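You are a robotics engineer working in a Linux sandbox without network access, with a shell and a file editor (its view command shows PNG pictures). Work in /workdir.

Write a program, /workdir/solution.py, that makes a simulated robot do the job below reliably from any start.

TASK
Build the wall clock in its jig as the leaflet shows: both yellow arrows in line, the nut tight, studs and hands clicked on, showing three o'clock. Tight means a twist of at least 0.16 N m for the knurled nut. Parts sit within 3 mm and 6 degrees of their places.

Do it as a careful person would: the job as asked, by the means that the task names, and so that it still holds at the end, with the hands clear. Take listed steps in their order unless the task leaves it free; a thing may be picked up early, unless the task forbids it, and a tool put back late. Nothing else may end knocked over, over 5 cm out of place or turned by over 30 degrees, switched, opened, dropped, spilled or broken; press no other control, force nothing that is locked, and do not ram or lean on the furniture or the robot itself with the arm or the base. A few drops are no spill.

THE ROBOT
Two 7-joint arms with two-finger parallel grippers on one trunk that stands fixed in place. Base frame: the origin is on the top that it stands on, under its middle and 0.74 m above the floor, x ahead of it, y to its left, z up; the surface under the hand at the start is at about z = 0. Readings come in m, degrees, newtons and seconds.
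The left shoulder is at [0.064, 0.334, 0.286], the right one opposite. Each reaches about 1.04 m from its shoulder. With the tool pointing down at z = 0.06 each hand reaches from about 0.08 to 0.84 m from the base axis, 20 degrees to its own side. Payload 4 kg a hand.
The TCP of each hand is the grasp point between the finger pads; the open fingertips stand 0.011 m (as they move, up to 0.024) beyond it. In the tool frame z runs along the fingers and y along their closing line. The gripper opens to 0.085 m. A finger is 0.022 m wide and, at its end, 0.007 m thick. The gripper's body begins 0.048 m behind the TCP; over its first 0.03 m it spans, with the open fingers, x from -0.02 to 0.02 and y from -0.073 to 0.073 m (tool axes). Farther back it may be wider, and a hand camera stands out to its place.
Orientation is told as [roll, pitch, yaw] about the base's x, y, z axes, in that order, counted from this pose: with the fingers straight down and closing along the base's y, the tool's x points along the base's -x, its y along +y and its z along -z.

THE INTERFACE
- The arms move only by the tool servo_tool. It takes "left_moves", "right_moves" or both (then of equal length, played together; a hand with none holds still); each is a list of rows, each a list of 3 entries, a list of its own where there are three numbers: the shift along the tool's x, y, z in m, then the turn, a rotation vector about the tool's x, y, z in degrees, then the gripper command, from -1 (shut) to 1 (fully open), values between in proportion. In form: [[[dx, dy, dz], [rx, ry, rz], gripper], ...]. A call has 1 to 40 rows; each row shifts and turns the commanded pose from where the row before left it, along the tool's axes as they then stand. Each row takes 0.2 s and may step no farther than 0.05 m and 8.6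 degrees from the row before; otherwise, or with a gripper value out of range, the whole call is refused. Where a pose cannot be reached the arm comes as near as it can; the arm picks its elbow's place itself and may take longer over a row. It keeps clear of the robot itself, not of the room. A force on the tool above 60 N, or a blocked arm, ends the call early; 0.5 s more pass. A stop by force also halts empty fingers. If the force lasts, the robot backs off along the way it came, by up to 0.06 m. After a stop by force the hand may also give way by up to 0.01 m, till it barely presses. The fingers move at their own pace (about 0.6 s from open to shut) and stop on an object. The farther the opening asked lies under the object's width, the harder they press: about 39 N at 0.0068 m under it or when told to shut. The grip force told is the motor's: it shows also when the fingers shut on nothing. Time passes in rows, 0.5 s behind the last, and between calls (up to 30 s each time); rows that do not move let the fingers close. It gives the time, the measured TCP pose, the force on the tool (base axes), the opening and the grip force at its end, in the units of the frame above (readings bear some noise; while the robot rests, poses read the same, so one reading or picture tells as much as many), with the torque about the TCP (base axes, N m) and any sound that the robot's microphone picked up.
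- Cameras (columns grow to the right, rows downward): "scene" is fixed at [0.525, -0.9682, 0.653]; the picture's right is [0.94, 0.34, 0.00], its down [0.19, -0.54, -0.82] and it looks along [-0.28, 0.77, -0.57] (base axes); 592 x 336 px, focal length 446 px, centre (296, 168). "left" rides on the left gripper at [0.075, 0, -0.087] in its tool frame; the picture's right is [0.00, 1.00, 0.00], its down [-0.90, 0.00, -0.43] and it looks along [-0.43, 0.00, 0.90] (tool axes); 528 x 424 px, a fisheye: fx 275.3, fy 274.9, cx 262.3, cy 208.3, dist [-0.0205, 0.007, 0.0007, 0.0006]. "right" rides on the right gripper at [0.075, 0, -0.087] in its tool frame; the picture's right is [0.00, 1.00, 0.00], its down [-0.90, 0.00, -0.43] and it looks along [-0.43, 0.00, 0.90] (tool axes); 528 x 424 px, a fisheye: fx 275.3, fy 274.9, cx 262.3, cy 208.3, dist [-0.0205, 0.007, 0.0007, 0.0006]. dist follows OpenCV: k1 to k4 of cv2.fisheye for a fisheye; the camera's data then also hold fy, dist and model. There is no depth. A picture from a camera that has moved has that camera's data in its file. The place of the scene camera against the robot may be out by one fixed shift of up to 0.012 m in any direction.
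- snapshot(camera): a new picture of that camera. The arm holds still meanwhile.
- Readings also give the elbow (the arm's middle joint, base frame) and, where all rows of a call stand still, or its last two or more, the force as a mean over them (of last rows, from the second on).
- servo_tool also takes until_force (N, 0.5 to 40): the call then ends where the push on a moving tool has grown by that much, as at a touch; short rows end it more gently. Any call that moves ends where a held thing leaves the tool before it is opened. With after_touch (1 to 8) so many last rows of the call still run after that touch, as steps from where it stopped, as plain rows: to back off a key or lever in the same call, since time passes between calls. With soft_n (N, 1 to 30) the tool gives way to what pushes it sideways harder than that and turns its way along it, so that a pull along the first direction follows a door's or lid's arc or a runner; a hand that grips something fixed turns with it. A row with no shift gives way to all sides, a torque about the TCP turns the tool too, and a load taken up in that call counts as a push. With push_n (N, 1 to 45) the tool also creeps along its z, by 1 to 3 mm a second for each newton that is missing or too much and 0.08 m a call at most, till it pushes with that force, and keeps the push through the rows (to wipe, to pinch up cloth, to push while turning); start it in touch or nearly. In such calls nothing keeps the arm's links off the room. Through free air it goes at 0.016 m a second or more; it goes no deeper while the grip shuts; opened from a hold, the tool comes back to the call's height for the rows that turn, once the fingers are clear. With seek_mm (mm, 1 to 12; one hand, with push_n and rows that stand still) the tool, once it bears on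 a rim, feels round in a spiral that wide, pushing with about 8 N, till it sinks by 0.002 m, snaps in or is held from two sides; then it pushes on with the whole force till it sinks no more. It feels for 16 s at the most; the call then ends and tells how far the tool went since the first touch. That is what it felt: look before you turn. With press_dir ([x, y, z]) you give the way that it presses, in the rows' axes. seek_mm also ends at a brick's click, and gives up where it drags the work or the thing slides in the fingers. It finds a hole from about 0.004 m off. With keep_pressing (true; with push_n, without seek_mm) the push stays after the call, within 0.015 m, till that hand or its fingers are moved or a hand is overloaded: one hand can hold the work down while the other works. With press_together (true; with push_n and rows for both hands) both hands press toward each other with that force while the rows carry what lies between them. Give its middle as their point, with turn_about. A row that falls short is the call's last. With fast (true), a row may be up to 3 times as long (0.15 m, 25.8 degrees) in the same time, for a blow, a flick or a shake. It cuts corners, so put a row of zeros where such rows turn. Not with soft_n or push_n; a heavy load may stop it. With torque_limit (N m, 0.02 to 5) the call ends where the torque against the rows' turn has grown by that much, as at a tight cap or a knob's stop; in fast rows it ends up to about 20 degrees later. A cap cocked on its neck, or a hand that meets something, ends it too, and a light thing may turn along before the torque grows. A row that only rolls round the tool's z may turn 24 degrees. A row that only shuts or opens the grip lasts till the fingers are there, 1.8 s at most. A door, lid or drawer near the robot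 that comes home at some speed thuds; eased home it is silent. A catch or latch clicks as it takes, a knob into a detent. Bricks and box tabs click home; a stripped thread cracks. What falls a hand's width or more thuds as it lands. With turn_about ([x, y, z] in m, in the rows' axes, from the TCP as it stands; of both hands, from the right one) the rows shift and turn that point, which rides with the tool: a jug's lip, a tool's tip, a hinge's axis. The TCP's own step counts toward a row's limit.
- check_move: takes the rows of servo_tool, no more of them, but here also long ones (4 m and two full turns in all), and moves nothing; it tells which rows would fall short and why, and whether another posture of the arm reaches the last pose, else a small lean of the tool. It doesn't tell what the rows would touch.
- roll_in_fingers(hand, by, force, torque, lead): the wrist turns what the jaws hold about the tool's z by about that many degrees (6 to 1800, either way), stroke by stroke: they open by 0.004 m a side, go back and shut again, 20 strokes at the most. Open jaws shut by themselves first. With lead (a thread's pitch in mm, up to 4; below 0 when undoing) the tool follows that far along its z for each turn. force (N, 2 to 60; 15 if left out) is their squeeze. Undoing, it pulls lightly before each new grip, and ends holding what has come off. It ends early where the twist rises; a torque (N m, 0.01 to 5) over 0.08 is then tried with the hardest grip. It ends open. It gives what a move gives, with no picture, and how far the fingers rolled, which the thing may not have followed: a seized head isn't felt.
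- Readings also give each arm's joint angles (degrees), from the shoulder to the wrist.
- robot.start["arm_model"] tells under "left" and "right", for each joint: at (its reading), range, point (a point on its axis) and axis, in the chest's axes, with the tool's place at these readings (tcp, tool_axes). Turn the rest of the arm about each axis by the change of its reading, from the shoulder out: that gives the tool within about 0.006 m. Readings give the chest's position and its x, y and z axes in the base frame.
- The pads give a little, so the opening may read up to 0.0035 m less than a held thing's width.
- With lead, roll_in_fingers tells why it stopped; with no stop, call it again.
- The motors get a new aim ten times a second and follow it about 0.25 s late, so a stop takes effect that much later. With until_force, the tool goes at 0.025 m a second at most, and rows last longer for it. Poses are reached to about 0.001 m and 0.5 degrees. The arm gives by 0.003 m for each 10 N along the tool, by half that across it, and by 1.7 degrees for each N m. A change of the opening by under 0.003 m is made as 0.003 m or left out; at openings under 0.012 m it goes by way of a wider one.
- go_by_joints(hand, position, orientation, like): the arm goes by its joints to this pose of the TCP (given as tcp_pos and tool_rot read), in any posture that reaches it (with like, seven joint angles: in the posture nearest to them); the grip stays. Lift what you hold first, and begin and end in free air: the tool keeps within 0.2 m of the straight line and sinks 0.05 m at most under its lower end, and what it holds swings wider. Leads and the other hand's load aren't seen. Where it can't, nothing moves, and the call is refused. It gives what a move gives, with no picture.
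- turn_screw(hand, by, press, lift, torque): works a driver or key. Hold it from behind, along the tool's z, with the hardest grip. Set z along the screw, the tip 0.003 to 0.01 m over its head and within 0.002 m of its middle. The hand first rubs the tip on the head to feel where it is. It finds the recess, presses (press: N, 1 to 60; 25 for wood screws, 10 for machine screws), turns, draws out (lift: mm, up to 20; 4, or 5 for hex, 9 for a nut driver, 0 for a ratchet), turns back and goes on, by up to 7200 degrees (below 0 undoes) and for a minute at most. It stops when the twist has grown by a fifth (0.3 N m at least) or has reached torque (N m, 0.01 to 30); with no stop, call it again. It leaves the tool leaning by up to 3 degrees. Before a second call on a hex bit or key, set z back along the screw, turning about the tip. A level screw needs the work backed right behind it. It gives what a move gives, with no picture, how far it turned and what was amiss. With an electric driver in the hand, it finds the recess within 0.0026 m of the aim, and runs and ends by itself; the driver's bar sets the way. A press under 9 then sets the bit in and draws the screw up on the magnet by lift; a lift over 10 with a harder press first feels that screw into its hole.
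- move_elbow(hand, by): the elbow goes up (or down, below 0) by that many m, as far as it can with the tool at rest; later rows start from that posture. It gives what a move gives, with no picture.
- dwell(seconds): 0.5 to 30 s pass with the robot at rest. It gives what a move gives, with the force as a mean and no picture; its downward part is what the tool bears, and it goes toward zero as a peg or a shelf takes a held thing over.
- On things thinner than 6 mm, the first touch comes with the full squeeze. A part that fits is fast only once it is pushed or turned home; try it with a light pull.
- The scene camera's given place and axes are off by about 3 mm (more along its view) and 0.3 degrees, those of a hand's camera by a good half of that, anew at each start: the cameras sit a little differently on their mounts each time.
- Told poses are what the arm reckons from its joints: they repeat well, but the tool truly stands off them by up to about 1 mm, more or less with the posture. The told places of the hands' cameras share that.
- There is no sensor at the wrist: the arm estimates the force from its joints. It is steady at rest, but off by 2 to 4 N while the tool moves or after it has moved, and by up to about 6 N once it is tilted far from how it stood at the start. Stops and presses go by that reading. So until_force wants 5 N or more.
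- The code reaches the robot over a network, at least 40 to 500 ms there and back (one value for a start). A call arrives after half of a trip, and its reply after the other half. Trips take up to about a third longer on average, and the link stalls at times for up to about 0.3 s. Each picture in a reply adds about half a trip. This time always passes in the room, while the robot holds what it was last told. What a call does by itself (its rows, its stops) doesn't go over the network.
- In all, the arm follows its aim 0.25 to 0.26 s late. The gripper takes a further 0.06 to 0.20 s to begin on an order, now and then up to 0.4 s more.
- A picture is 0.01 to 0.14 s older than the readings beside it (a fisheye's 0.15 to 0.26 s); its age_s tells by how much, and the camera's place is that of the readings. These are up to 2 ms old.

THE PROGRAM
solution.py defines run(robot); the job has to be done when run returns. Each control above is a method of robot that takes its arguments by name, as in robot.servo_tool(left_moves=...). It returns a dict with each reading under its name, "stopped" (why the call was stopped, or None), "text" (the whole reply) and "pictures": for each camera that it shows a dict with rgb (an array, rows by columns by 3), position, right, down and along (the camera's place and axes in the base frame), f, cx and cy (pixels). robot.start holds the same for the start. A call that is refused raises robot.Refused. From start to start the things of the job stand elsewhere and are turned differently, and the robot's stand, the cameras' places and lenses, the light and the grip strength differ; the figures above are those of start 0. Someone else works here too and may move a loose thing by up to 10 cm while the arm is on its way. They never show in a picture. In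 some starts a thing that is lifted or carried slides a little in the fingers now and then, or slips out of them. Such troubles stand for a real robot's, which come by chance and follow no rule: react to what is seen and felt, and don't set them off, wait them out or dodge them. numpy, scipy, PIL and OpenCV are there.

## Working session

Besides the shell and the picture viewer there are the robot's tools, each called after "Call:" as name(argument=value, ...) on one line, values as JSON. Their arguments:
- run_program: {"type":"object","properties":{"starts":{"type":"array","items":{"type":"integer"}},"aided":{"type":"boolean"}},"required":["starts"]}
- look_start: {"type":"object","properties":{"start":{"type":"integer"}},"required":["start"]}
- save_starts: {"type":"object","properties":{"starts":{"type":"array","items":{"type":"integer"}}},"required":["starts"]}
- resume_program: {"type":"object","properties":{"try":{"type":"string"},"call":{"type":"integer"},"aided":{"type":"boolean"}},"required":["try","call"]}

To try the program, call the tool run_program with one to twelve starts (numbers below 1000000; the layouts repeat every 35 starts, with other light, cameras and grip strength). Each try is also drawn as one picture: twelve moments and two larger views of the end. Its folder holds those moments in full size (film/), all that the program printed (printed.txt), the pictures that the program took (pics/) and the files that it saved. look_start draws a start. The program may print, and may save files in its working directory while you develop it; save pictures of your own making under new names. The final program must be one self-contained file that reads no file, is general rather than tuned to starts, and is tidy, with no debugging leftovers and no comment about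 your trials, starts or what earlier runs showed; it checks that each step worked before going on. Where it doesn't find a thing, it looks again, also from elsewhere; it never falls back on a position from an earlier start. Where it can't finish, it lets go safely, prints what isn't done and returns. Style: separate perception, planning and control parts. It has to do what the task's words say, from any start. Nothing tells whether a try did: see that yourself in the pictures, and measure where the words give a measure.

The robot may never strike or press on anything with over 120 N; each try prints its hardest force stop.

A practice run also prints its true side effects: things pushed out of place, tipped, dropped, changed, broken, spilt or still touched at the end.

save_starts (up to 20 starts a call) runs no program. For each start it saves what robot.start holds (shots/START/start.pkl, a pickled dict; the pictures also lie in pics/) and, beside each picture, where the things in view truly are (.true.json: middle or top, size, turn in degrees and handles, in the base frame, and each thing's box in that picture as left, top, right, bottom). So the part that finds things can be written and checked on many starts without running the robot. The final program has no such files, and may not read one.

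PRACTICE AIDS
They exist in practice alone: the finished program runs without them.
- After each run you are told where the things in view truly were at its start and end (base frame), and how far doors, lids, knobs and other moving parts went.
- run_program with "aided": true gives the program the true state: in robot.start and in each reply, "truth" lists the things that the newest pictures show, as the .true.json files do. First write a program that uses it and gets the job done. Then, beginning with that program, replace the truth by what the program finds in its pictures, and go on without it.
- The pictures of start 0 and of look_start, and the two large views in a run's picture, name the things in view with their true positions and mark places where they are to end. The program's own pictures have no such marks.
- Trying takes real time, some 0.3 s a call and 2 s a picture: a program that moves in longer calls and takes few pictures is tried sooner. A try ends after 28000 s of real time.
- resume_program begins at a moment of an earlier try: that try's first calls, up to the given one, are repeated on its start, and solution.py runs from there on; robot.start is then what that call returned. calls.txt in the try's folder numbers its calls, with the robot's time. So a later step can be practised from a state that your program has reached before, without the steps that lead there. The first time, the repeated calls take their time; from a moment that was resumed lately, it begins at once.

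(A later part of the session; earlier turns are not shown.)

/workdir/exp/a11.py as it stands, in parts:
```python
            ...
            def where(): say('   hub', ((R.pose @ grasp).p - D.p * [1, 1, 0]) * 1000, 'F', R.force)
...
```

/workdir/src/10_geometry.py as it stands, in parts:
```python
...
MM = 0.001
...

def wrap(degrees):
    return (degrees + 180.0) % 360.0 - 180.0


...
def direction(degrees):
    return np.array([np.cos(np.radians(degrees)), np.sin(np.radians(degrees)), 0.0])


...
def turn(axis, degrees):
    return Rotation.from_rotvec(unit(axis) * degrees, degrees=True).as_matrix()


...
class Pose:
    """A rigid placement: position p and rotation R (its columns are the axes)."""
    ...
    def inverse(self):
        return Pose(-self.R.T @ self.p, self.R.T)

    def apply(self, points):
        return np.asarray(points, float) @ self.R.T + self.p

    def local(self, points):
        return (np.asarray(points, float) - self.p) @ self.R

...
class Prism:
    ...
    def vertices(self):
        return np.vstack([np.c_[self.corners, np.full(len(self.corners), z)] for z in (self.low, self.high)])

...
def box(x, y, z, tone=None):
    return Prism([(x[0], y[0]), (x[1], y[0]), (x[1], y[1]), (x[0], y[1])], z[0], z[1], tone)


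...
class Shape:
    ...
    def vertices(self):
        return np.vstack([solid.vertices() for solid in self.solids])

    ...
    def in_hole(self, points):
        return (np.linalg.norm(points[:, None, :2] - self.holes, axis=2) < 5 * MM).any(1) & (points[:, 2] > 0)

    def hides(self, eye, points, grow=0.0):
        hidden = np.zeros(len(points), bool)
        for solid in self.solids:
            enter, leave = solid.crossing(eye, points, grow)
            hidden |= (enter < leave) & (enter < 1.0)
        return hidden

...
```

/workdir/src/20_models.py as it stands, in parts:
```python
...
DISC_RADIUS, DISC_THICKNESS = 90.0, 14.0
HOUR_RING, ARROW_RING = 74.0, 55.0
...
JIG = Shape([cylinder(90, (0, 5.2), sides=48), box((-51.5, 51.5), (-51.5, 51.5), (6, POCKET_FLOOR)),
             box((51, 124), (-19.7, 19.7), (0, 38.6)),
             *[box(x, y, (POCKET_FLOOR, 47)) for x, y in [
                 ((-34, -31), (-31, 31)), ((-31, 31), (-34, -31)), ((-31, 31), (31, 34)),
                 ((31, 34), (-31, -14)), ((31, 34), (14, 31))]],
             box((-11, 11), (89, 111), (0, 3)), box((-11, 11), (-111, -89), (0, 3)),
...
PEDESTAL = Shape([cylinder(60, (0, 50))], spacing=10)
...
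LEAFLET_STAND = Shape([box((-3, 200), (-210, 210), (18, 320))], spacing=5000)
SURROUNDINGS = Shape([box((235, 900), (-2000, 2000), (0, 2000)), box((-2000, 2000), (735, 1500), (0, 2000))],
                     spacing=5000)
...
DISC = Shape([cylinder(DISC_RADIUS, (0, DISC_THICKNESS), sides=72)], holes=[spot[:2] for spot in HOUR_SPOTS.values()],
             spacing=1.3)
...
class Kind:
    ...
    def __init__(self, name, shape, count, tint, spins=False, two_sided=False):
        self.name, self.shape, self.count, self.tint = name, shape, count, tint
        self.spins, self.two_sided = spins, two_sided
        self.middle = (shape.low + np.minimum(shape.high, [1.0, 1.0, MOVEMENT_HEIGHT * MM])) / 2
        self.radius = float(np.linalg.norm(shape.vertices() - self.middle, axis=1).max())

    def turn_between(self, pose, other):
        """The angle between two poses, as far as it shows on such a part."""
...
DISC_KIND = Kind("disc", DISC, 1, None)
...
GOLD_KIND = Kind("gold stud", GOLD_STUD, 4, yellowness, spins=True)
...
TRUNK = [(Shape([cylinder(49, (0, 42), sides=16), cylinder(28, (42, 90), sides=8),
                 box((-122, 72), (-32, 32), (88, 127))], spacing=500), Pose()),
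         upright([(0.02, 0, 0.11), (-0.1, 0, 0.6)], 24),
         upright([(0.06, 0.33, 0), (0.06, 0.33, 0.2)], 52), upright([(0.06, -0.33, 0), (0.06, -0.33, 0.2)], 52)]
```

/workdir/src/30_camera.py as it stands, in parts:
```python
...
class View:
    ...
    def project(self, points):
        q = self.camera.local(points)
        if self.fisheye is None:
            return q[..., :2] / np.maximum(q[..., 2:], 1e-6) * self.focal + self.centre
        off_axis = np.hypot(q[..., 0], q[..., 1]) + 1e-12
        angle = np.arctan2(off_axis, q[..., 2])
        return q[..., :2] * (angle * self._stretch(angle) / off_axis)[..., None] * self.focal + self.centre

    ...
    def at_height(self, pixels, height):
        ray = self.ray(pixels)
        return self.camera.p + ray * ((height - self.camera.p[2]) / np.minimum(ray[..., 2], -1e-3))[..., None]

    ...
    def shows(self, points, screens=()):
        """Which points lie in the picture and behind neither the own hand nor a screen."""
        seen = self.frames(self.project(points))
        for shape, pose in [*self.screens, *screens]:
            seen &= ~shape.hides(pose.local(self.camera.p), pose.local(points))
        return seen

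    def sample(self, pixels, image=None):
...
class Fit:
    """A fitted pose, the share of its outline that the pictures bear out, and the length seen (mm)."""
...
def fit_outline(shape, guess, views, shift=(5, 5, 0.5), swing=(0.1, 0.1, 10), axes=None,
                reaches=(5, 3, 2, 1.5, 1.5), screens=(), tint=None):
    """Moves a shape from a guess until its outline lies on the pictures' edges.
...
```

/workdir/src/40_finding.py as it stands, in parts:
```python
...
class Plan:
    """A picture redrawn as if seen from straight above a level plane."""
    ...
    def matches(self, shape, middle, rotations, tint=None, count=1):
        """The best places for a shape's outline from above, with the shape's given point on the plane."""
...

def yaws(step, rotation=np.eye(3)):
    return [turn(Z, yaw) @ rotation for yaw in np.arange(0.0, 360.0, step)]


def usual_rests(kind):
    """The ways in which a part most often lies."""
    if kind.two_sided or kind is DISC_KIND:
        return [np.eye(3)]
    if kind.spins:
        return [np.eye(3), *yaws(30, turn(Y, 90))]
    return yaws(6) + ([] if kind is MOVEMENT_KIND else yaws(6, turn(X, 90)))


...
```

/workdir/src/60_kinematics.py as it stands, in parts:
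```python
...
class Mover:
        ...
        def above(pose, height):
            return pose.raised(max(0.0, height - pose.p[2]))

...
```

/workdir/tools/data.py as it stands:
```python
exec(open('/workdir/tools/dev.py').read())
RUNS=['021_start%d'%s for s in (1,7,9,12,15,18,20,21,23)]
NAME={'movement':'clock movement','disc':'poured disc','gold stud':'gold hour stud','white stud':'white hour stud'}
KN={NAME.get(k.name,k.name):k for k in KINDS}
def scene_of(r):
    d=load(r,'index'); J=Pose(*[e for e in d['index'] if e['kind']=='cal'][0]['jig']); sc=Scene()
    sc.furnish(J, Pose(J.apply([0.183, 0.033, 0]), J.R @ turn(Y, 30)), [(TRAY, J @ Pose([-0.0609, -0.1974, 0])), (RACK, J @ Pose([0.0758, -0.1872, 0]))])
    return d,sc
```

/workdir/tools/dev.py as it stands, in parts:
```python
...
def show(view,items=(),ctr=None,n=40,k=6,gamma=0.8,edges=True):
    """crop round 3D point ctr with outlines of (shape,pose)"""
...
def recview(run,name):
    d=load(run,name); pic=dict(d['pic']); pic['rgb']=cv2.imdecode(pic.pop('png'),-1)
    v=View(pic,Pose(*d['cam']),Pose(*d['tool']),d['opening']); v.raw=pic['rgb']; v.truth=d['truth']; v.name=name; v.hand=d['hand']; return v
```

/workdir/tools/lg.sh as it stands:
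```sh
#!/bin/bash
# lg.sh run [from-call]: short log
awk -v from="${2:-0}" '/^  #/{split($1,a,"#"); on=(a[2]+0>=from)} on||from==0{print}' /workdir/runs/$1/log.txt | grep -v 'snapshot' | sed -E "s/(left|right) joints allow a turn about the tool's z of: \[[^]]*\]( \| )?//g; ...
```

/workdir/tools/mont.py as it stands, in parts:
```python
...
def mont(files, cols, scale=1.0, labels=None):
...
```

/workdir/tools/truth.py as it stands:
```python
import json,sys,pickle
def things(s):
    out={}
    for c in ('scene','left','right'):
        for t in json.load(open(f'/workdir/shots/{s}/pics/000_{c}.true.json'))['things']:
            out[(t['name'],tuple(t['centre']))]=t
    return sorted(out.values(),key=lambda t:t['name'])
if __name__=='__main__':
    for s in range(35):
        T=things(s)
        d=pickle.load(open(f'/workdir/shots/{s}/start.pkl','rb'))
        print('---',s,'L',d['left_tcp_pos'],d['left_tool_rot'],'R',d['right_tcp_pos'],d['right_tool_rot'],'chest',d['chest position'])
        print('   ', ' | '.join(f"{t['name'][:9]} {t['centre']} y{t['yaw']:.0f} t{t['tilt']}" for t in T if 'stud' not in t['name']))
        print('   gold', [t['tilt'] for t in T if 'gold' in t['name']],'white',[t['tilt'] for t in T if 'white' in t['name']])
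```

```bash
cd /workdir; for f in a9 a10 a11; do echo "#### $f"; cat exp/$f.py; done; python3 tools/truth.py | awk 'NR%3==2' | head -12 | cut -c1-520
```

```text
#### a9
def run(robot):
    b = Lab(robot); L, R = b.L, b.R
    st = b.restore('016_start0/nutdown'); D = st['D']; b.fix['disc'] = (DISC, D)
    try:
        R.set_grip(0.0)
        for f in (6, 9, 12, 15, 20, 25):
            R.feel(R.pose.raised(-0.014), f, step=0.001); b.look(R, f'press{f}')
        R.feel(R.pose.raised(0.012), 15, step=0.001); b.look(R, 'goldpulled')
        R.set_grip(0.03); R.glide(R.pose.raised(0.04)); b.look(R, 'goldin0')
        for k, (spot, hour, off) in enumerate((((0.687, -0.23), 12, (2, 0, 0)),)):
            grasp = b.pick(R, f'gold{k}', GOLD_STUD, Pose([*spot, 0.0065]), 135, 0.002, 0.0174, squeeze=0.02)
            hole = D.apply(np.r_[HOUR_SPOTS[hour][:2], 14] * MM)
            T = tool_at(hole + Z * 0.055, 135); b.go(R, T); v = b.look(R, f'goldover{k}')
            grasp = b.inhand(R, 'gold', GOLD_STUD, grasp, v)
            D = b.fit('disc', DISC, D, [v], shift=(3, 3, 0.1), swing=(.1, .1, 3), screens=[(GOLD_STUD, R.pose @ grasp)])
            hole = D.apply(np.r_[HOUR_SPOTS[hour][:2], 14] * MM)
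            def over(z, off=(0, 0, 0)): return T.shifted(hole + Z * z + np.array(off) * MM - (T @ grasp).p)
            R.glide(over(0.0085, off))
            b.rig.call('servo_tool', right_moves=R.still(2), push_n=20, seek_mm=4)
            say('   F', R.force, 'head underside above disc', ((R.pose @ grasp).p - hole) * 1000); b.look(R, 'sought')
            R.set_grip(0.03); R.glide(R.pose.raised(0.03)); v = b.look(R, 'goldin1')
            b.fit('in', GOLD_STUD, Pose(hole + Z * 0.002), [v], shift=(1, 1, 3), swing=(5, 5, 1))
        b.save('gold', D=D)
    except Setback as e:
        say('SETBACK', e)
#### a10
def run(robot):
    b = Lab(robot); L, R = b.L, b.R
    st = b.restore('018_start0/gold'); D = st['D']; b.fix['disc'] = (DISC, D)
    def lying(c, yaw): 
        a = direction(yaw); return Pose(np.r_[c[:2], 0.006] - a * 0.00125, np.array([Z, np.cross(a, Z), a]).T)
    def find(name, c):
        b.go(R, tool_at([*c, 0.085], 135)); v = b.look(R, name)
        fits = [fit_outline(WHITE_STUD, lying(c, y), [v], shift=(3, 3, 0.1), swing=(.1, .1, 20)) for y in range(0, 360, 30)]
        f = max(fits, key=lambda f: f.score); say('found', f.pose.p * 1000, heading(f.pose.axis), [round(f.score, 2) for f in fits]); return f.pose
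    def grasp_for(theta, h0):
        t = np.radians(theta); back = np.array([np.cos(t), 0, np.sin(t)]); x = np.array([-np.sin(t), 0, np.cos(t)])
        corner = np.array([-5.2 + 22 * np.sin(t), 0, h0]) * MM
        return Pose(corner + x * 0.011 + back * fingertip(0.012), np.array([x, np.cross(-back, x), -back]).T)
    try:
        R.set_grip(0.028)
        v = None
        for k, (c, mode) in enumerate((((0.574, -0.308), 'table'), ((0.691, -0.112), 'table'), ((0.629, -0.381), 'rack'))):
            S = find(f'w{k}', c); G = grasp_for(28, -5) if mode == 'table' else grasp_for(23, -3)
            T = S @ G; b.go(R, T.shifted(-T.axis * 0.045), [T]); v = b.look(R, f'wnear{k}')
            S = b.fit('near', WHITE_STUD, S, [v], shift=(2, 2, 0.1), swing=(.1, .1, 10)); T = S @ G
            R.glide(T.shifted(-T.axis * 0.012)); R.feel(T, 8); R.set_grip(0.0); grasp = R.pose.inverse() @ S; grasp.p[1] = 0
            R.glide(R.pose.raised(0.06)); v = b.look(R, f'wheld{k}')
            held = b.fit('held', WHITE_STUD, R.pose @ grasp, [v], shift=(2, 0.3, 1), swing=(0.5, 5, 1), axes=R.pose.R); say('   tilt in hand', angle_between(held.axis, (R.pose @ grasp).axis))
            grasp = R.pose.inverse() @ held if 0 else grasp
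            rack = b.fix['rack'][1]
            spot = np.r_[c, 0.0065] if mode == 'table' else rack.apply([0.0, -0.063, 0.0185])
            m = b.mover(R); options = []
            for az in range(0, 360, 20):
                P = Pose.level(spot, az) @ grasp.inverse(); q = m.posture_for(P.raised(0.03), [P])
                if q is not None and m.hand_fits(P.raised(0.005)): options.append((round(R.chain.strain(q) + P.gap(R.pose)[1] / 100, 2), az))
            say('options', sorted(options))
            for _, az in sorted(options):
                P = Pose.level(spot, az) @ grasp.inverse()
                try: b.go(R, P.raised(0.03), [P]); break
                except Setback as e: say(az, e)
            v = b.look(R, f'wover{k}')
            if mode == 'rack':
                rack = b.fit('rack', RACK, rack, [v], shift=(3, 3, 0.1), swing=(.1, .1, 1), reaches=(8, 5, 3, 2, 1.5, 1.5)); spot = rack.apply([0.0, -0.063, 0.0185]); P = Pose.level(spot, az) @ grasp.inverse()
            R.glide(P.raised(0.005)); R.feel(P.raised(-0.003), 5, step=0.001); say('stud at', ((R.pose @ grasp).p - spot) * 1000); b.look(R, f'wdown{k}')
            R.set_grip(0.028); b.look(R, f'wopen{k}'); R.glide(R.pose.shifted(-R.pose.axis * 0.02 + Z * 0.03)); b.look(R, f'wleft{k}')
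        b.save('white', D=D)
    except Setback as e:
        say('SETBACK', e)
#### a11
def run(robot):
    b = Lab(robot); L, R = b.L, b.R
    st = b.restore('018_start0/gold'); D = st['D']; b.fix['disc'] = (DISC, D); R.grip = 0.028
    try:
        for name, shape, hub, yaw, top, hour, cam in (('hour', HOUR_HAND, Pose.level([0.408, -0.296, 0.018], -51).apply([-0.020, 0, 0]), -51, 0.0835, 3, 180),
                                                ('minute', MINUTE_HAND, Pose.level([0.471, -0.287, 0.018], -45).apply([-0.0295, 0, 0]), -45, 0.091, 12, 0)):
            b.go(R, tool_at(hub + Z * 0.08, yaw + cam)); R.set_grip(0.035); v = b.look(R, name + 'seen')
            guess = Pose.level(hub, yaw)
            if name == 'minute': guess = Pose(hub, guess.R @ turn(Y, 11))
            P = b.fit(name, shape, guess, [v], shift=(5, 5, 1), swing=(2, 2, 10), reaches=(10, 6, 4, 3, 2, 1.5, 1.5))
            G = tool_at([0, 0, 0.001 + fingertip(0.014)], cam); T = P @ G
            R.set_grip(0.026); R.glide(T.shifted(-T.axis * 0.015)); R.feel(T, 8); R.set_grip(0.0); grasp = R.pose.inverse() @ P; grasp.p[1] = 0
            R.glide(R.pose.shifted(-T.axis * 0.03)); R.glide(R.pose.raised(0.04))
            def seat(z): return Pose.level(D.p * [1, 1, 0] + Z * z, D.yaw - 30 * hour) @ grasp.inverse()
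            b.go(R, seat(0.108)); v = b.look(R, name + 'over')
            held = b.fit(name + ' held', shape, R.pose @ grasp, [v], shift=(2, 0.5, 0.3), swing=(1, 2, 8), axes=R.pose.R, reaches=(6, 4, 3, 2, 1.5, 1.5)); grasp = R.pose.inverse() @ held
            D = b.fit('disc', DISC, D, [v], shift=(3, 3, 0.1), swing=(.1, .1, 3), screens=[(shape, held)])
            R.glide(seat(0.094)); b.look(R, name + 'low')
            b.save(name, D=D, grasp=grasp)
            def where(): say('   hub', ((R.pose @ grasp).p - D.p * [1, 1, 0]) * 1000, 'F', R.force)
            if name == 'hour': R.feel(seat(top + 0.002)); where()
            b.rig.call('servo_tool', right_moves=R.still(2), push_n=15, seek_mm=3); where(); b.look(R, name + 'sought')
            R.feel(R.pose.raised(-0.008), 15, step=0.001); where()
            R.set_grip(0.028); R.glide(R.pose.raised(0.035)); v = b.look(R, name + 'on')
            b.fit(name + ' on', shape, Pose.level(D.p * [1, 1, 0] + Z * (top - 0.007), D.yaw - 30 * hour), [v], shift=(.5, .5, 3), swing=(1, 1, 8))
        R.glide(R.pose.raised(0.05))
    except Setback as e:
        say('SETBACK', e)
    clock mov [0.059, -0.157, 0.026] y-17 t0 | hour hand [0.408, -0.296, 0.022] y-51 t0 | knurled n [0.467, -0.342, 0.012] y41 t0 | minute ha [0.471, -0.287, 0.018] y-135 t11 | poured di [0.214, 0.066, 0.057] y-20 t0 | rubber wa [0.356, -0.302, 0.019] y-45 t0 | steel was [0.392, -0.339, 0.019] y-45 t0
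    clock mov [0.103, -0.088, 0.026] y122 t0 | hour hand [0.409, -0.293, 0.022] y-45 t0 | knurled n [0.449, -0.366, 0.012] y39 t0 | minute ha [0.43, -0.272, 0.019] y-136 t11 | poured di [0.214, 0.066, 0.057] y-20 t0 | rubber wa [0.356, -0.302, 0.019] y-45 t0 | steel was [0.392, -0.339, 0.019] y-45 t0
    clock mov [0.062, -0.203, 0.026] y128 t0 | hour hand [0.374, -0.258, 0.022] y-45 t0 | knurled n [0.408, -0.313, 0.012] y29 t0 | minute ha [0.425, -0.264, 0.018] y-134 t11 | poured di [0.179, 0.101, 0.057] y-20 t0 | rubber wa [0.32, -0.267, 0.019] y-45 t0 | steel was [0.357, -0.303, 0.019] y-45 t0
    clock mov [0.141, -0.153, 0.026] y-87 t0 | hour hand [0.374, -0.258, 0.022] y-45 t0 | knurled n [0.413, -0.327, 0.012] y45 t0 | minute ha [0.425, -0.243, 0.028] y-140 t27 | poured di [0.179, 0.101, 0.057] y-20 t0 | rubber wa [0.32, -0.267, 0.019] y-45 t0 | steel was [0.368, -0.315, 0.014] y-42 t29
    clock mov [0.141, -0.123, 0.026] y61 t0 | hour hand [0.409, -0.293, 0.022] y-45 t0 | knurled n [0.429, -0.376, 0.022] y45 t0 | minute ha [0.458, -0.292, 0.022] y-126 t0 | poured di [0.214, 0.066, 0.057] y-20 t0 | rubber wa [0.356, -0.302, 0.019] y-45 t0 | steel was [0.392, -0.339, 0.019] y-45 t0
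    clock mov [0.147, -0.151, 0.026] y71 t0 | hour hand [0.409, -0.293, 0.022] y-45 t0 | knurled n [0.428, -0.376, 0.022] y48 t0 | minute ha [0.45, -0.286, 0.026] y-130 t25 | poured di [0.214, 0.066, 0.057] y-20 t0 | rubber wa [0.356, -0.302, 0.019] y-45 t0 | steel was [0.38, -0.347, 0.014] y-45 t31
    clock mov [0.123, -0.13, 0.026] y-103 t0 | hour hand [0.409, -0.293, 0.022] y-45 t0 | knurled n [0.444, -0.36, 0.012] y40 t0 | minute ha [0.452, -0.26, 0.02] y135 t90 | poured di [0.214, 0.066, 0.057] y-20 t0 | rubber wa [0.356, -0.302, 0.019] y-45 t0 | steel was [0.392, -0.339, 0.019] y-45 t0
    clock mov [0.131, -0.164, 0.026] y-50 t0 | hour hand [0.409, -0.293, 0.022] y-45 t0 | knurled n [0.438, -0.362, 0.017] y47 t33 | minute ha [0.441, -0.26, 0.022] y-130 t0 | poured di [0.214, 0.066, 0.057] y-20 t0 | rubber wa [0.356, -0.302, 0.019] y-45 t0 | steel was [0.392, -0.339, 0.019] y-45 t0
    clock mov [0.174, -0.279, 0.026] y-176 t0 | hour hand [0.421, -0.299, 0.021] y-37 t22 | knurled n [0.449, -0.369, 0.012] y39 t0 | minute ha [0.463, -0.291, 0.022] y-135 t0 | poured di [0.214, 0.066, 0.057] y-20 t0 | rubber wa [0.356, -0.302, 0.019] y-45 t0 | steel was [0.392, -0.339, 0.019] y-45 t0
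    clock mov [0.086, 0.234, 0.026] y2 t0 | hour hand [0.182, 0.003, 0.022] y-90 t0 | knurled n [0.163, -0.062, 0.012] y-13 t0 | minute ha [0.239, -0.021, 0.012] y-176 t0 | poured di [0.298, 0.395, 0.057] y-65 t0 | rubber wa [0.138, 0.035, 0.019] y-90 t0 | steel was [0.138, -0.017, 0.019] y-90 t0
    clock mov [0.16, -0.218, 0.026] y143 t0 | hour hand [0.414, -0.303, 0.022] y-51 t0 | knurled n [0.473, -0.348, 0.012] y46 t0 | minute ha [0.444, -0.257, 0.019] y-137 t11 | poured di [0.214, 0.066, 0.057] y-20 t0 | rubber wa [0.356, -0.302, 0.019] y-45 t0 | steel was [0.392, -0.339, 0.019] y-45 t0
    clock mov [0.035, 0.136, 0.026] y174 t0 | hour hand [0.19, -0.009, 0.021] y-85 t21 | knurled n [0.16, -0.069, 0.012] y14 t0 | minute ha [0.222, -0.006, 0.022] y-180 t0 | poured di [0.298, 0.395, 0.057] y-65 t0 | rubber wa [0.138, 0.033, 0.019] y-90 t0 | steel was [0.124, -0.015, 0.015] y-91 t33
```

```bash
cd /workdir; cat > /tmp/m1.py <<'E'
exec(open('/workdir/tools/data.py').read())
r='021_start7'; d,sc=scene_of(r)
ims=[recview(r,e['views'][0]).raw[...,::-1] for e in d['index'] if e['kind'] in('overview','survey')]
cv2.imwrite('v/a.png',mont(ims,3,1.0))
E
OMP_NUM_THREADS=1 python3 /tmp/m1.py; cat tools/mont.py
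```

```text
import sys, cv2, numpy as np
def mont(files, cols, scale=1.0, labels=None):
    ims=[cv2.imread(f) if isinstance(f,str) else f for f in files]
    ims=[cv2.resize(i,None,fx=scale,fy=scale,interpolation=cv2.INTER_CUBIC) for i in ims]
    h=max(i.shape[0] for i in ims); w=max(i.shape[1] for i in ims)
    rows=(len(ims)+cols-1)//cols
    out=np.zeros((rows*h,cols*w,3),np.uint8)
    for k,i in enumerate(ims):
        r,c=divmod(k,cols); out[r*h:r*h+i.shape[0],c*w:c*w+i.shape[1]]=i
        lab = labels[k] if labels else (files[k][-28:] if isinstance(files[k],str) else str(k))
        cv2.putText(out,lab,(c*w+4,r*h+14),cv2.FONT_HERSHEY_SIMPLEX,0.45,(0,255,0),1)
    return out
if __name__=='__main__':
    out,cols,scale=sys.argv[1],int(sys.argv[2]),float(sys.argv[3])
    cv2.imwrite(out,mont(sys.argv[4:],cols,scale))
```

View /workdir/v/a.png

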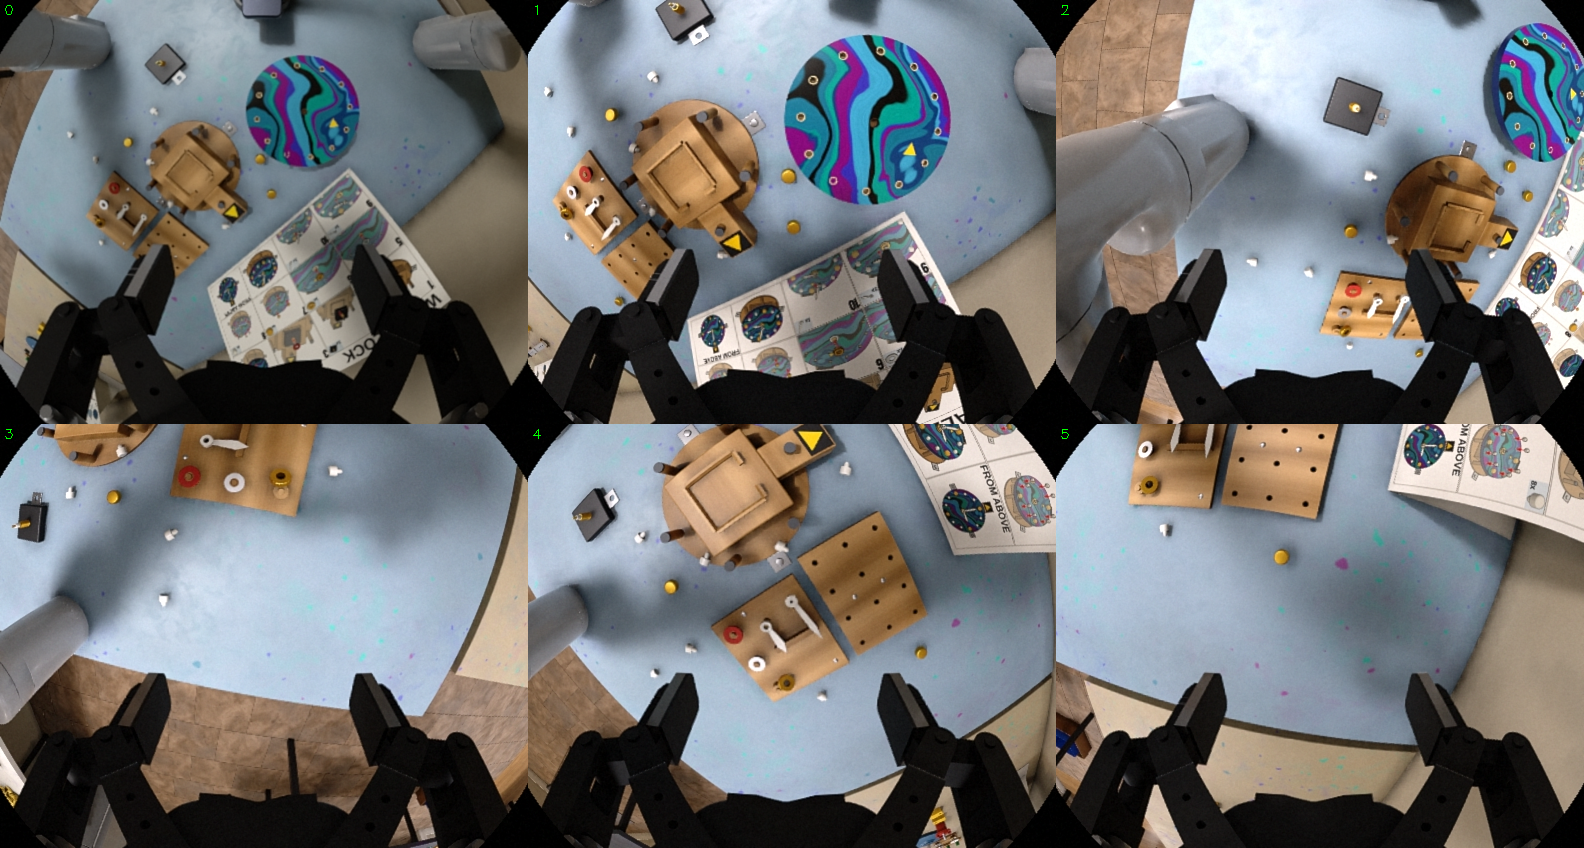

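```bash
cd /workdir; for r in runs/021_*; do echo $r $(stat -c '%y' $r/solution.py | cut -c12-19) $(stat -c '%y' $r/film.png | cut -c12-19) $(stat -c '%y' $r/log.txt | cut -c12-19) $(tail -1 $r/calls.txt | cut -c1-80); done; stat -c '%y' solution.py; bash tools/lg.sh 021_start7 | head -30 | cut -c1-200; df -h /workdir | tail -1; du -sh runs
```

```text
runs/021_start1 19:41:26 00:00:00 19:46:45 94 179.2 s go_by_joints
runs/021_start12 19:41:52 00:00:00 19:47:06 99 183.5 s go_by_joints
runs/021_start15 19:41:50 00:00:00 19:46:28 94 143.9 s go_by_joints
runs/021_start18 19:41:50 00:00:00 19:46:37 98 145.6 s go_by_joints
runs/021_start20 19:41:49 00:00:00 19:46:28 94 141.6 s go_by_joints
runs/021_start21 19:42:19 00:00:00 19:47:37 100 192.0 s go_by_joints
runs/021_start23 19:42:24 00:00:00 19:47:11 94 158.6 s go_by_joints
runs/021_start3 19:42:21 00:00:00 19:42:22
runs/021_start31 19:41:27 00:00:00 19:41:27
runs/021_start6 19:41:27 00:00:00 19:41:28
runs/021_start7 19:41:27 00:00:00 19:46:12 93 143.8 s go_by_joints
runs/021_start9 19:42:19 00:00:00 19:47:22 98 173.2 s go_by_joints
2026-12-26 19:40:42.987887217 +0000
 #1 {} t=2.5 l n=9 p=[249.6 0.4 399.7] r=[-0.1, -0.2, 0.1] F=[-2.8, 2.6, -1.1] w=0.0851 
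 #3 go_by_joints {} t=7.8 r n=0 p=[ 61.2 -527.8 515.4] r=[-6.1, -9.3, -55.4] F=[1.1, 0.7, -1.0] w=0.0851 
 #4 go_by_joints {} t=10.5 l n=0 p=[ 324.5 -127.5 134.7] r=[0.0, 0.0, 10.3] F=[-2.0, 3.9, -0.5] w=0.0851 
 #6 go_by_joints {} t=17.3 l n=0 p=[ 324.4 -128.2 135.1] r=[0.2, -0.1, 120.0] F=[-4.6, 3.3, -0.3] w=0.0851 
 #8 go_by_joints {} t=24.1 l n=0 p=[ 324.7 -128. 135. ] r=[0.2, 0.1, -130.0] F=[-0.6, 2.3, -2.0] w=0.0851 
cal left [ 75.22 -0.49 -90.82] [ 323.88 -128.32 -0. ] 45.03084557553884
 #10 go_by_joints {} t=28.3 l n=0 p=[156.2 157.6 515.5] r=[10.4, -3.5, -131.0] F=[-1.5, 0.1, -1.6] w=0.0851 
 #11 go_by_joints {} t=35.8 l n=0 p=[ 61.8 527.6 514.8] r=[10.3, -3.7, 19.1] F=[-0.8, 4.1, -0.9] w=0.0851 
 #12 go_by_joints {} t=39.4 r n=0 p=[ 348.6 -486.1 341. ] r=[-4.4, -3.6, 22.9] F=[1.2, 0.8, -0.4] w=0.0851 
 #13 go_by_joints {} t=43.3 r n=0 p=[ 324.5 -127.9 134.9] r=[0.2, 0.3, 106.8] F=[2.1, -0.1, -0.6] w=0.0851 
 #15 go_by_joints {} t=50.1 r n=0 p=[ 324.4 -128.4 134.8] r=[0.0, -0.1, -142.9] F=[1.8, 0.6, -1.1] w=0.0851 
 #17 go_by_joints {} t=56.9 r n=0 p=[ 324.5 -128.3 134.8] r=[-0.1, 0.0, -32.9] F=[1.5, 0.6, -0.4] w=0.0851 
cal right [ 75.66 1.44 -87.01] [ 323.46 -128.46 0. ] 45.06942747067313
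 #19 {} t=59.9 r n=8 p=[273.7 -7.8 244.6] r=[-0.1, 0.1, 12.3] F=[2.0, -0.4, -1.2] w=0.0851 
 #21 {} t=63.3 r n=10 p=[ 145.7 -233.3 242.2] r=[0.4, -0.2, -32.8] F=[0.7, 0.2, -0.9] w=0.0851 
 #23 {} t=67.2 r n=14 p=[ 360.4 -445.1 243.2] r=[-0.4, -0.3, -122.9] F=[1.1, 0.5, -1.0] w=0.0851 
 #25 {} t=70.4 r n=9 p=[ 408.4 -211. 244.5] r=[0.3, 0.0, -77.8] F=[1.3, 0.4, 0.1] w=0.0851 
 #27 {} t=73.5 r n=10 p=[ 663.5 -255. 243.5] r=[-0.1, 0.4, -32.8] F=[0.4, 1.4, -0.3] w=0.0851 
 #29 {} t=76.2 r n=7 p=[ 680.8 -269.5 77. ] r=[0.0, -0.2, -32.9] F=[1.3, 0.5, -0.8] w=0.0851 
 #31 {} t=77.9 r n=3 p=[ 637.4 -337. 76.8] r=[0.2, -0.3, -32.9] F=[1.2, 1.1, -0.5] w=0.0851 
 #33 {} t=80.0 r n=5 p=[ 560.1 -371.6 75.1] r=[0.1, -0.2, -32.9] F=[1.6, 1.0, 0.5] w=0.0851 
 #35 {} t=81.8 r n=3 p=[ 517.7 -438.6 74.5] r=[0.2, 0.3, -32.7] F=[1.9, 0.7, -1.5] w=0.0851 
 #37 {} t=83.9 r n=5 p=[ 450.5 -418.6 85.9] r=[-0.2, -0.1, -32.7] F=[2.5, -1.1, -0.6] w=0.0851 
 #39 {} t=85.6 r n=3 p=[ 494.5 -351.1 84.8] r=[-0.4, 0.1, -32.7] F=[0.5, -1.2, -0.2] w=0.0851 
 #41 {} t=87.6 r n=4 p=[ 425.6 -351.1 91.2] r=[0.3, -0.2, -32.8] F=[2.4, 0.1, -1.2] w=0.0851 
 #43 {} t=89.3 r n=3 p=[ 468.6 -282.5 90.1] r=[-0.1, 0.0, -32.8] F=[0.0, 0.2, -0.2] w=0.0851 
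 #45 {} t=91.2 r n=4 p=[ 454.6 -318.7 91.5] r=[0.1, 0.0, -32.7] F=[1.3, 0.8, -1.3] w=0.0851 
 #47 {} t=93.0 r n=3 p=[ 497.5 -252.2 89. ] r=[-0.3, 0.1, -32.8] F=[0.4, -1.2, -0.4] w=0.0851 
 #49 {} t=95.1 r n=5 p=[ 406.2 -232.5 81.6] r=[0.2, 0.0, -32.8] F=[2.1, 0.2, -0.1] w=0.0851 
 #51 {} t=96.8 r n=3 p=[ 448.2 -165.4 80. ] r=[0.0, 0.3, -32.8] F=[0.5, -1.9, -0.4] w=0.0851 
/dev/vda        252G  2.2G   79G   3% /
634M	runstail: cannot open 'runs/021_start3/calls.txt' for reading: No such file or directory
tail: cannot open 'runs/021_start31/calls.txt' for reading: No such file or directory
tail: cannot open 'runs/021_start6/calls.txt' for reading: No such file or directory
```

```bash
cd /workdir; cp -r src /tmp/src_ctx3
python3 - <<'E'
import re
p='/workdir/src/20_models.py'; s=open(p).read()
s=s.replace("box((235, 900), (-2000, 2000), (0, 2000))","box((222, 900), (-2000, 2000), (0, 2000))")
s=s.replace("""        self.radius = float(np.linalg.norm(shape.vertices() - self.middle, axis=1).max())
""","""        self.radius = float(np.linalg.norm(shape.vertices() - self.middle, axis=1).max())
        self.feet = np.vstack([shape.points, shape.points * [0.6, 0.6, 1.0]])
""")
open(p,'w').write(s)

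p='/workdir/src/10_geometry.py'; s=open(p).read()
s=s.replace('''def wrap(degrees):''','''def apart(a, b):
    """How far two places lie apart, seen from above."""
    return np.linalg.norm((np.asarray(a) - b)[..., :2], axis=-1)


def wrap(degrees):''')
s=s.replace('''    def hides(self, eye, points, grow=0.0):''','''    def top_under(self, points):
        """The height of the highest top face that lies under each point, or just above it."""
        tops = np.zeros(len(points))
        for solid in self.solids:
            over = (points[:, :2] @ solid.normals.T < solid.offsets).all(1) & (points[:, 2] > solid.high - 4 * MM)
            tops[over] = np.maximum(tops[over], solid.high)
        return np.where(self.in_hole(points), 0.0, tops)

    def hides(self, eye, points, grow=0.0):''')
open(p,'w').write(s)

p='/workdir/src/40_finding.py'; s=open(p).read()
s=s.replace('''def yaws(step''','''def measure_disc(views, rough, screens=()):
    """The disc near a rough pose, turned to its yellow arrow; the score is nil if no arrow shows."""
    depth = 6 if len(views) > 1 else 0.1
    pose = fit_outline(DISC, rough, views, (8, 8, depth), (0.1, 0.1, 0.1), reaches=(10, 6, 3), screens=screens).pose
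    angles = np.arange(0.0, 360.0, 2.0)
    ring = pose.apply([(ARROW_RING * direction(angle) + DISC_THICKNESS * Z) * MM for angle in angles])
    yellow = np.zeros(len(angles))
    for view in views:
        colour = np.log(view.sample(view.project(ring)) + 0.05)
        tinge = colour[:, :2].min(1) - colour[:, 2]
        yellow = np.maximum(yellow, (tinge - max(0.0, np.median(tinge))) * view.shows(ring, screens))
    yellow = sum(np.roll(yellow, step) for step in range(-2, 3)) / 5
    if yellow.max() < 0.4:
        return Fit(pose, 0.0)
    pose = pose @ Pose.level(np.zeros(3), angles[yellow.argmax()])
    return fit_outline(DISC, pose, views, (3, 3, depth), (0.1, 0.1, 3), screens=screens)


def find_disc(view, screens):
    """The best place for the disc, on its pedestal or on the table, in a picture from high up."""
    top = Z * DISC_THICKNESS * MM
    plans = [Plan(view, view.at_height(view.centre - [0, 40], level + top[2]), 0.42, screens)
             for level in (PEDESTAL.high[2], 0.0)]
    fits = [measure_disc([view], match.pose, screens)
            for plan in plans for match in plan.matches(DISC, top, [np.eye(3)], count=2)]
    return max(fits, key=lambda fit: fit.score, default=Fit(Pose(), 0.0))


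def yaws(step''')
s=s.replace('''        return [np.eye(3), *yaws(30, turn(Y, 90))]
''','''        return [np.eye(3), *yaws(30, turn(Y, 90)), *(yaws(45, turn(Y, 45)) if kind is GOLD_KIND else [])]
''')
s=s.replace("if kind.two_sided or kind is DISC_KIND:","if kind.two_sided:")
open(p,'w').write(s)
E
cat > /tmp/t8.py <<'E'
exec(open('/workdir/tools/data.py').read())
for r in RUNS:
    d,sc=scene_of(r); scr=list(TRUNK)+[(JIG,sc.jig)]; o=[]
    for e in d['index']:
        if e['kind'] in('overview','survey'):
            v=recview(r,e['views'][0]); f=find_disc(v,scr); L=sc.jig.inverse()@f.pose
            o.append('%.2f %s %d'%(f.score,(L.p*1000).round().astype(int),L.yaw) if f.score else '-')
            if e['kind']=='overview': rough=f.pose
        if e['kind']=='close' and e['thing']['name']=='poured disc':
            f=measure_disc([recview(r,n) for n in e['views']],rough,scr); L=sc.jig.inverse()@f.pose; o.append('CLOSE %.2f %s %.1f'%(f.score,(L.p*1000).round(1),L.yaw))
    print(r[9:],' | '.join(o))
E
OMP_NUM_THREADS=1 python3 /tmp/t8.py
```

```text
1 0.79 [ 59 216  50] 25 | 0.91 [ 59 215  50] 24 | - | - | 0.21 [  89 -142   50] -67 | - | CLOSE 0.86 [ 59.9 215.   50. ] 25.7
7 - | 0.85 [ 60 215  50] 25 | - | - | 0.25 [  89 -141   50] 174 | - | CLOSE 0.82 [ 59.3 215.2  49.8] 24.0
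9 0.17 [  99 -170   50] -134 | 0.75 [ 61 215  50] 26 | 0.20 [1 1 0] -97 | 0.29 [58 92 50] -118 | 0.18 [ 109 -132    0] -82 | CLOSE 0.00 [  98.9 -169.5   50. ] -134.8
12 0.77 [ 60 215  50] 26 | 0.85 [ 61 215  50] 25 | - | 0.21 [ -71 -181    0] -91 | 0.24 [234  18  50] -138 | - | CLOSE 0.82 [ 61.  215.1  50.2] 25.8
15 - | 0.85 [ 61 214  50] 26 | - | - | 0.27 [  88 -143   50] -67 | - | CLOSE 0.82 [ 61.1 214.6  50.1] 23.9
18 0.70 [ 60 216  50] 25 | 0.85 [ 61 217  50] 24 | - | - | 0.28 [  87 -140   50] -64 | - | CLOSE 0.80 [ 60.1 215.9  49.7] 25.4
20 0.77 [ 61 213  50] 26 | 0.78 [ 59 217  50] 26 | 0.58 [ 58 218  50] 24 | - | - | - | CLOSE 0.76 [ 58.5 216.8  49.2] 26.7
21 0.78 [ 62 218  50] 26 | 0.81 [ 61 217  50] 23 | 0.31 [  63 -186   50] 168 | - | 0.26 [ 136 -182   50] 135 | CLOSE 0.79 [ 61.1 215.4  50.3] 25.7
23 - | 0.87 [ 60 215  50] 25 | 0.75 [ 61 216  50] 23 | - | 0.40 [2 1 0] -94 | - | CLOSE 0.81 [ 60.7 215.   50. ] 25.4
```

```bash
cd /workdir; cat > /tmp/t9.py <<'E'
exec(open('/workdir/tools/data.py').read())
ims=[]
for r in [RUNS[i] for i in (1,2,4,8)]:
    d,sc=scene_of(r); scr=list(TRUNK)+[(JIG,sc.jig)]; v=recview(r,d['index'][0]['views'][0])
    P=Plan(v, v.at_height(v.centre-[0,40],.064),.42,scr); ms=P.matches(DISC,Z*.014,[np.eye(3)],count=4)
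    print(r,[(round(m.score,2),(sc.jig.local(m.pose.p)*1000).round().tolist()) for m in ms])
    T=sc.jig@Pose.level([.060,.215,.05],25)
    ims.append(show(v,[(DISC,T)],T.p,n=70,k=3))
cv2.imwrite('v/a.png',mont(ims,4))
E
OMP_NUM_THREADS=1 python3 /tmp/t9.py
```

```text
021_start7 [(0.41, [59.0, 215.0, 50.0]), (0.22, [-5.0, 11.0, 50.0]), (0.2, [269.0, 377.0, 50.0]), (0.2, [256.0, 387.0, 50.0])]
021_start9 [(0.22, [88.0, -171.0, 50.0]), (0.19, [97.0, -169.0, 50.0]), (0.18, [86.0, -136.0, 50.0]), (0.18, [-5.0, -13.0, 50.0])]
021_start15 [(0.44, [62.0, 214.0, 50.0]), (0.21, [262.0, 387.0, 50.0]), (0.2, [-3.0, 12.0, 50.0]), (0.19, [88.0, -151.0, 50.0])]
021_start23 [(0.43, [60.0, 216.0, 50.0]), (0.19, [257.0, 389.0, 50.0]), (0.18, [270.0, 377.0, 50.0]), (0.18, [-1.0, 14.0, 50.0])]
```

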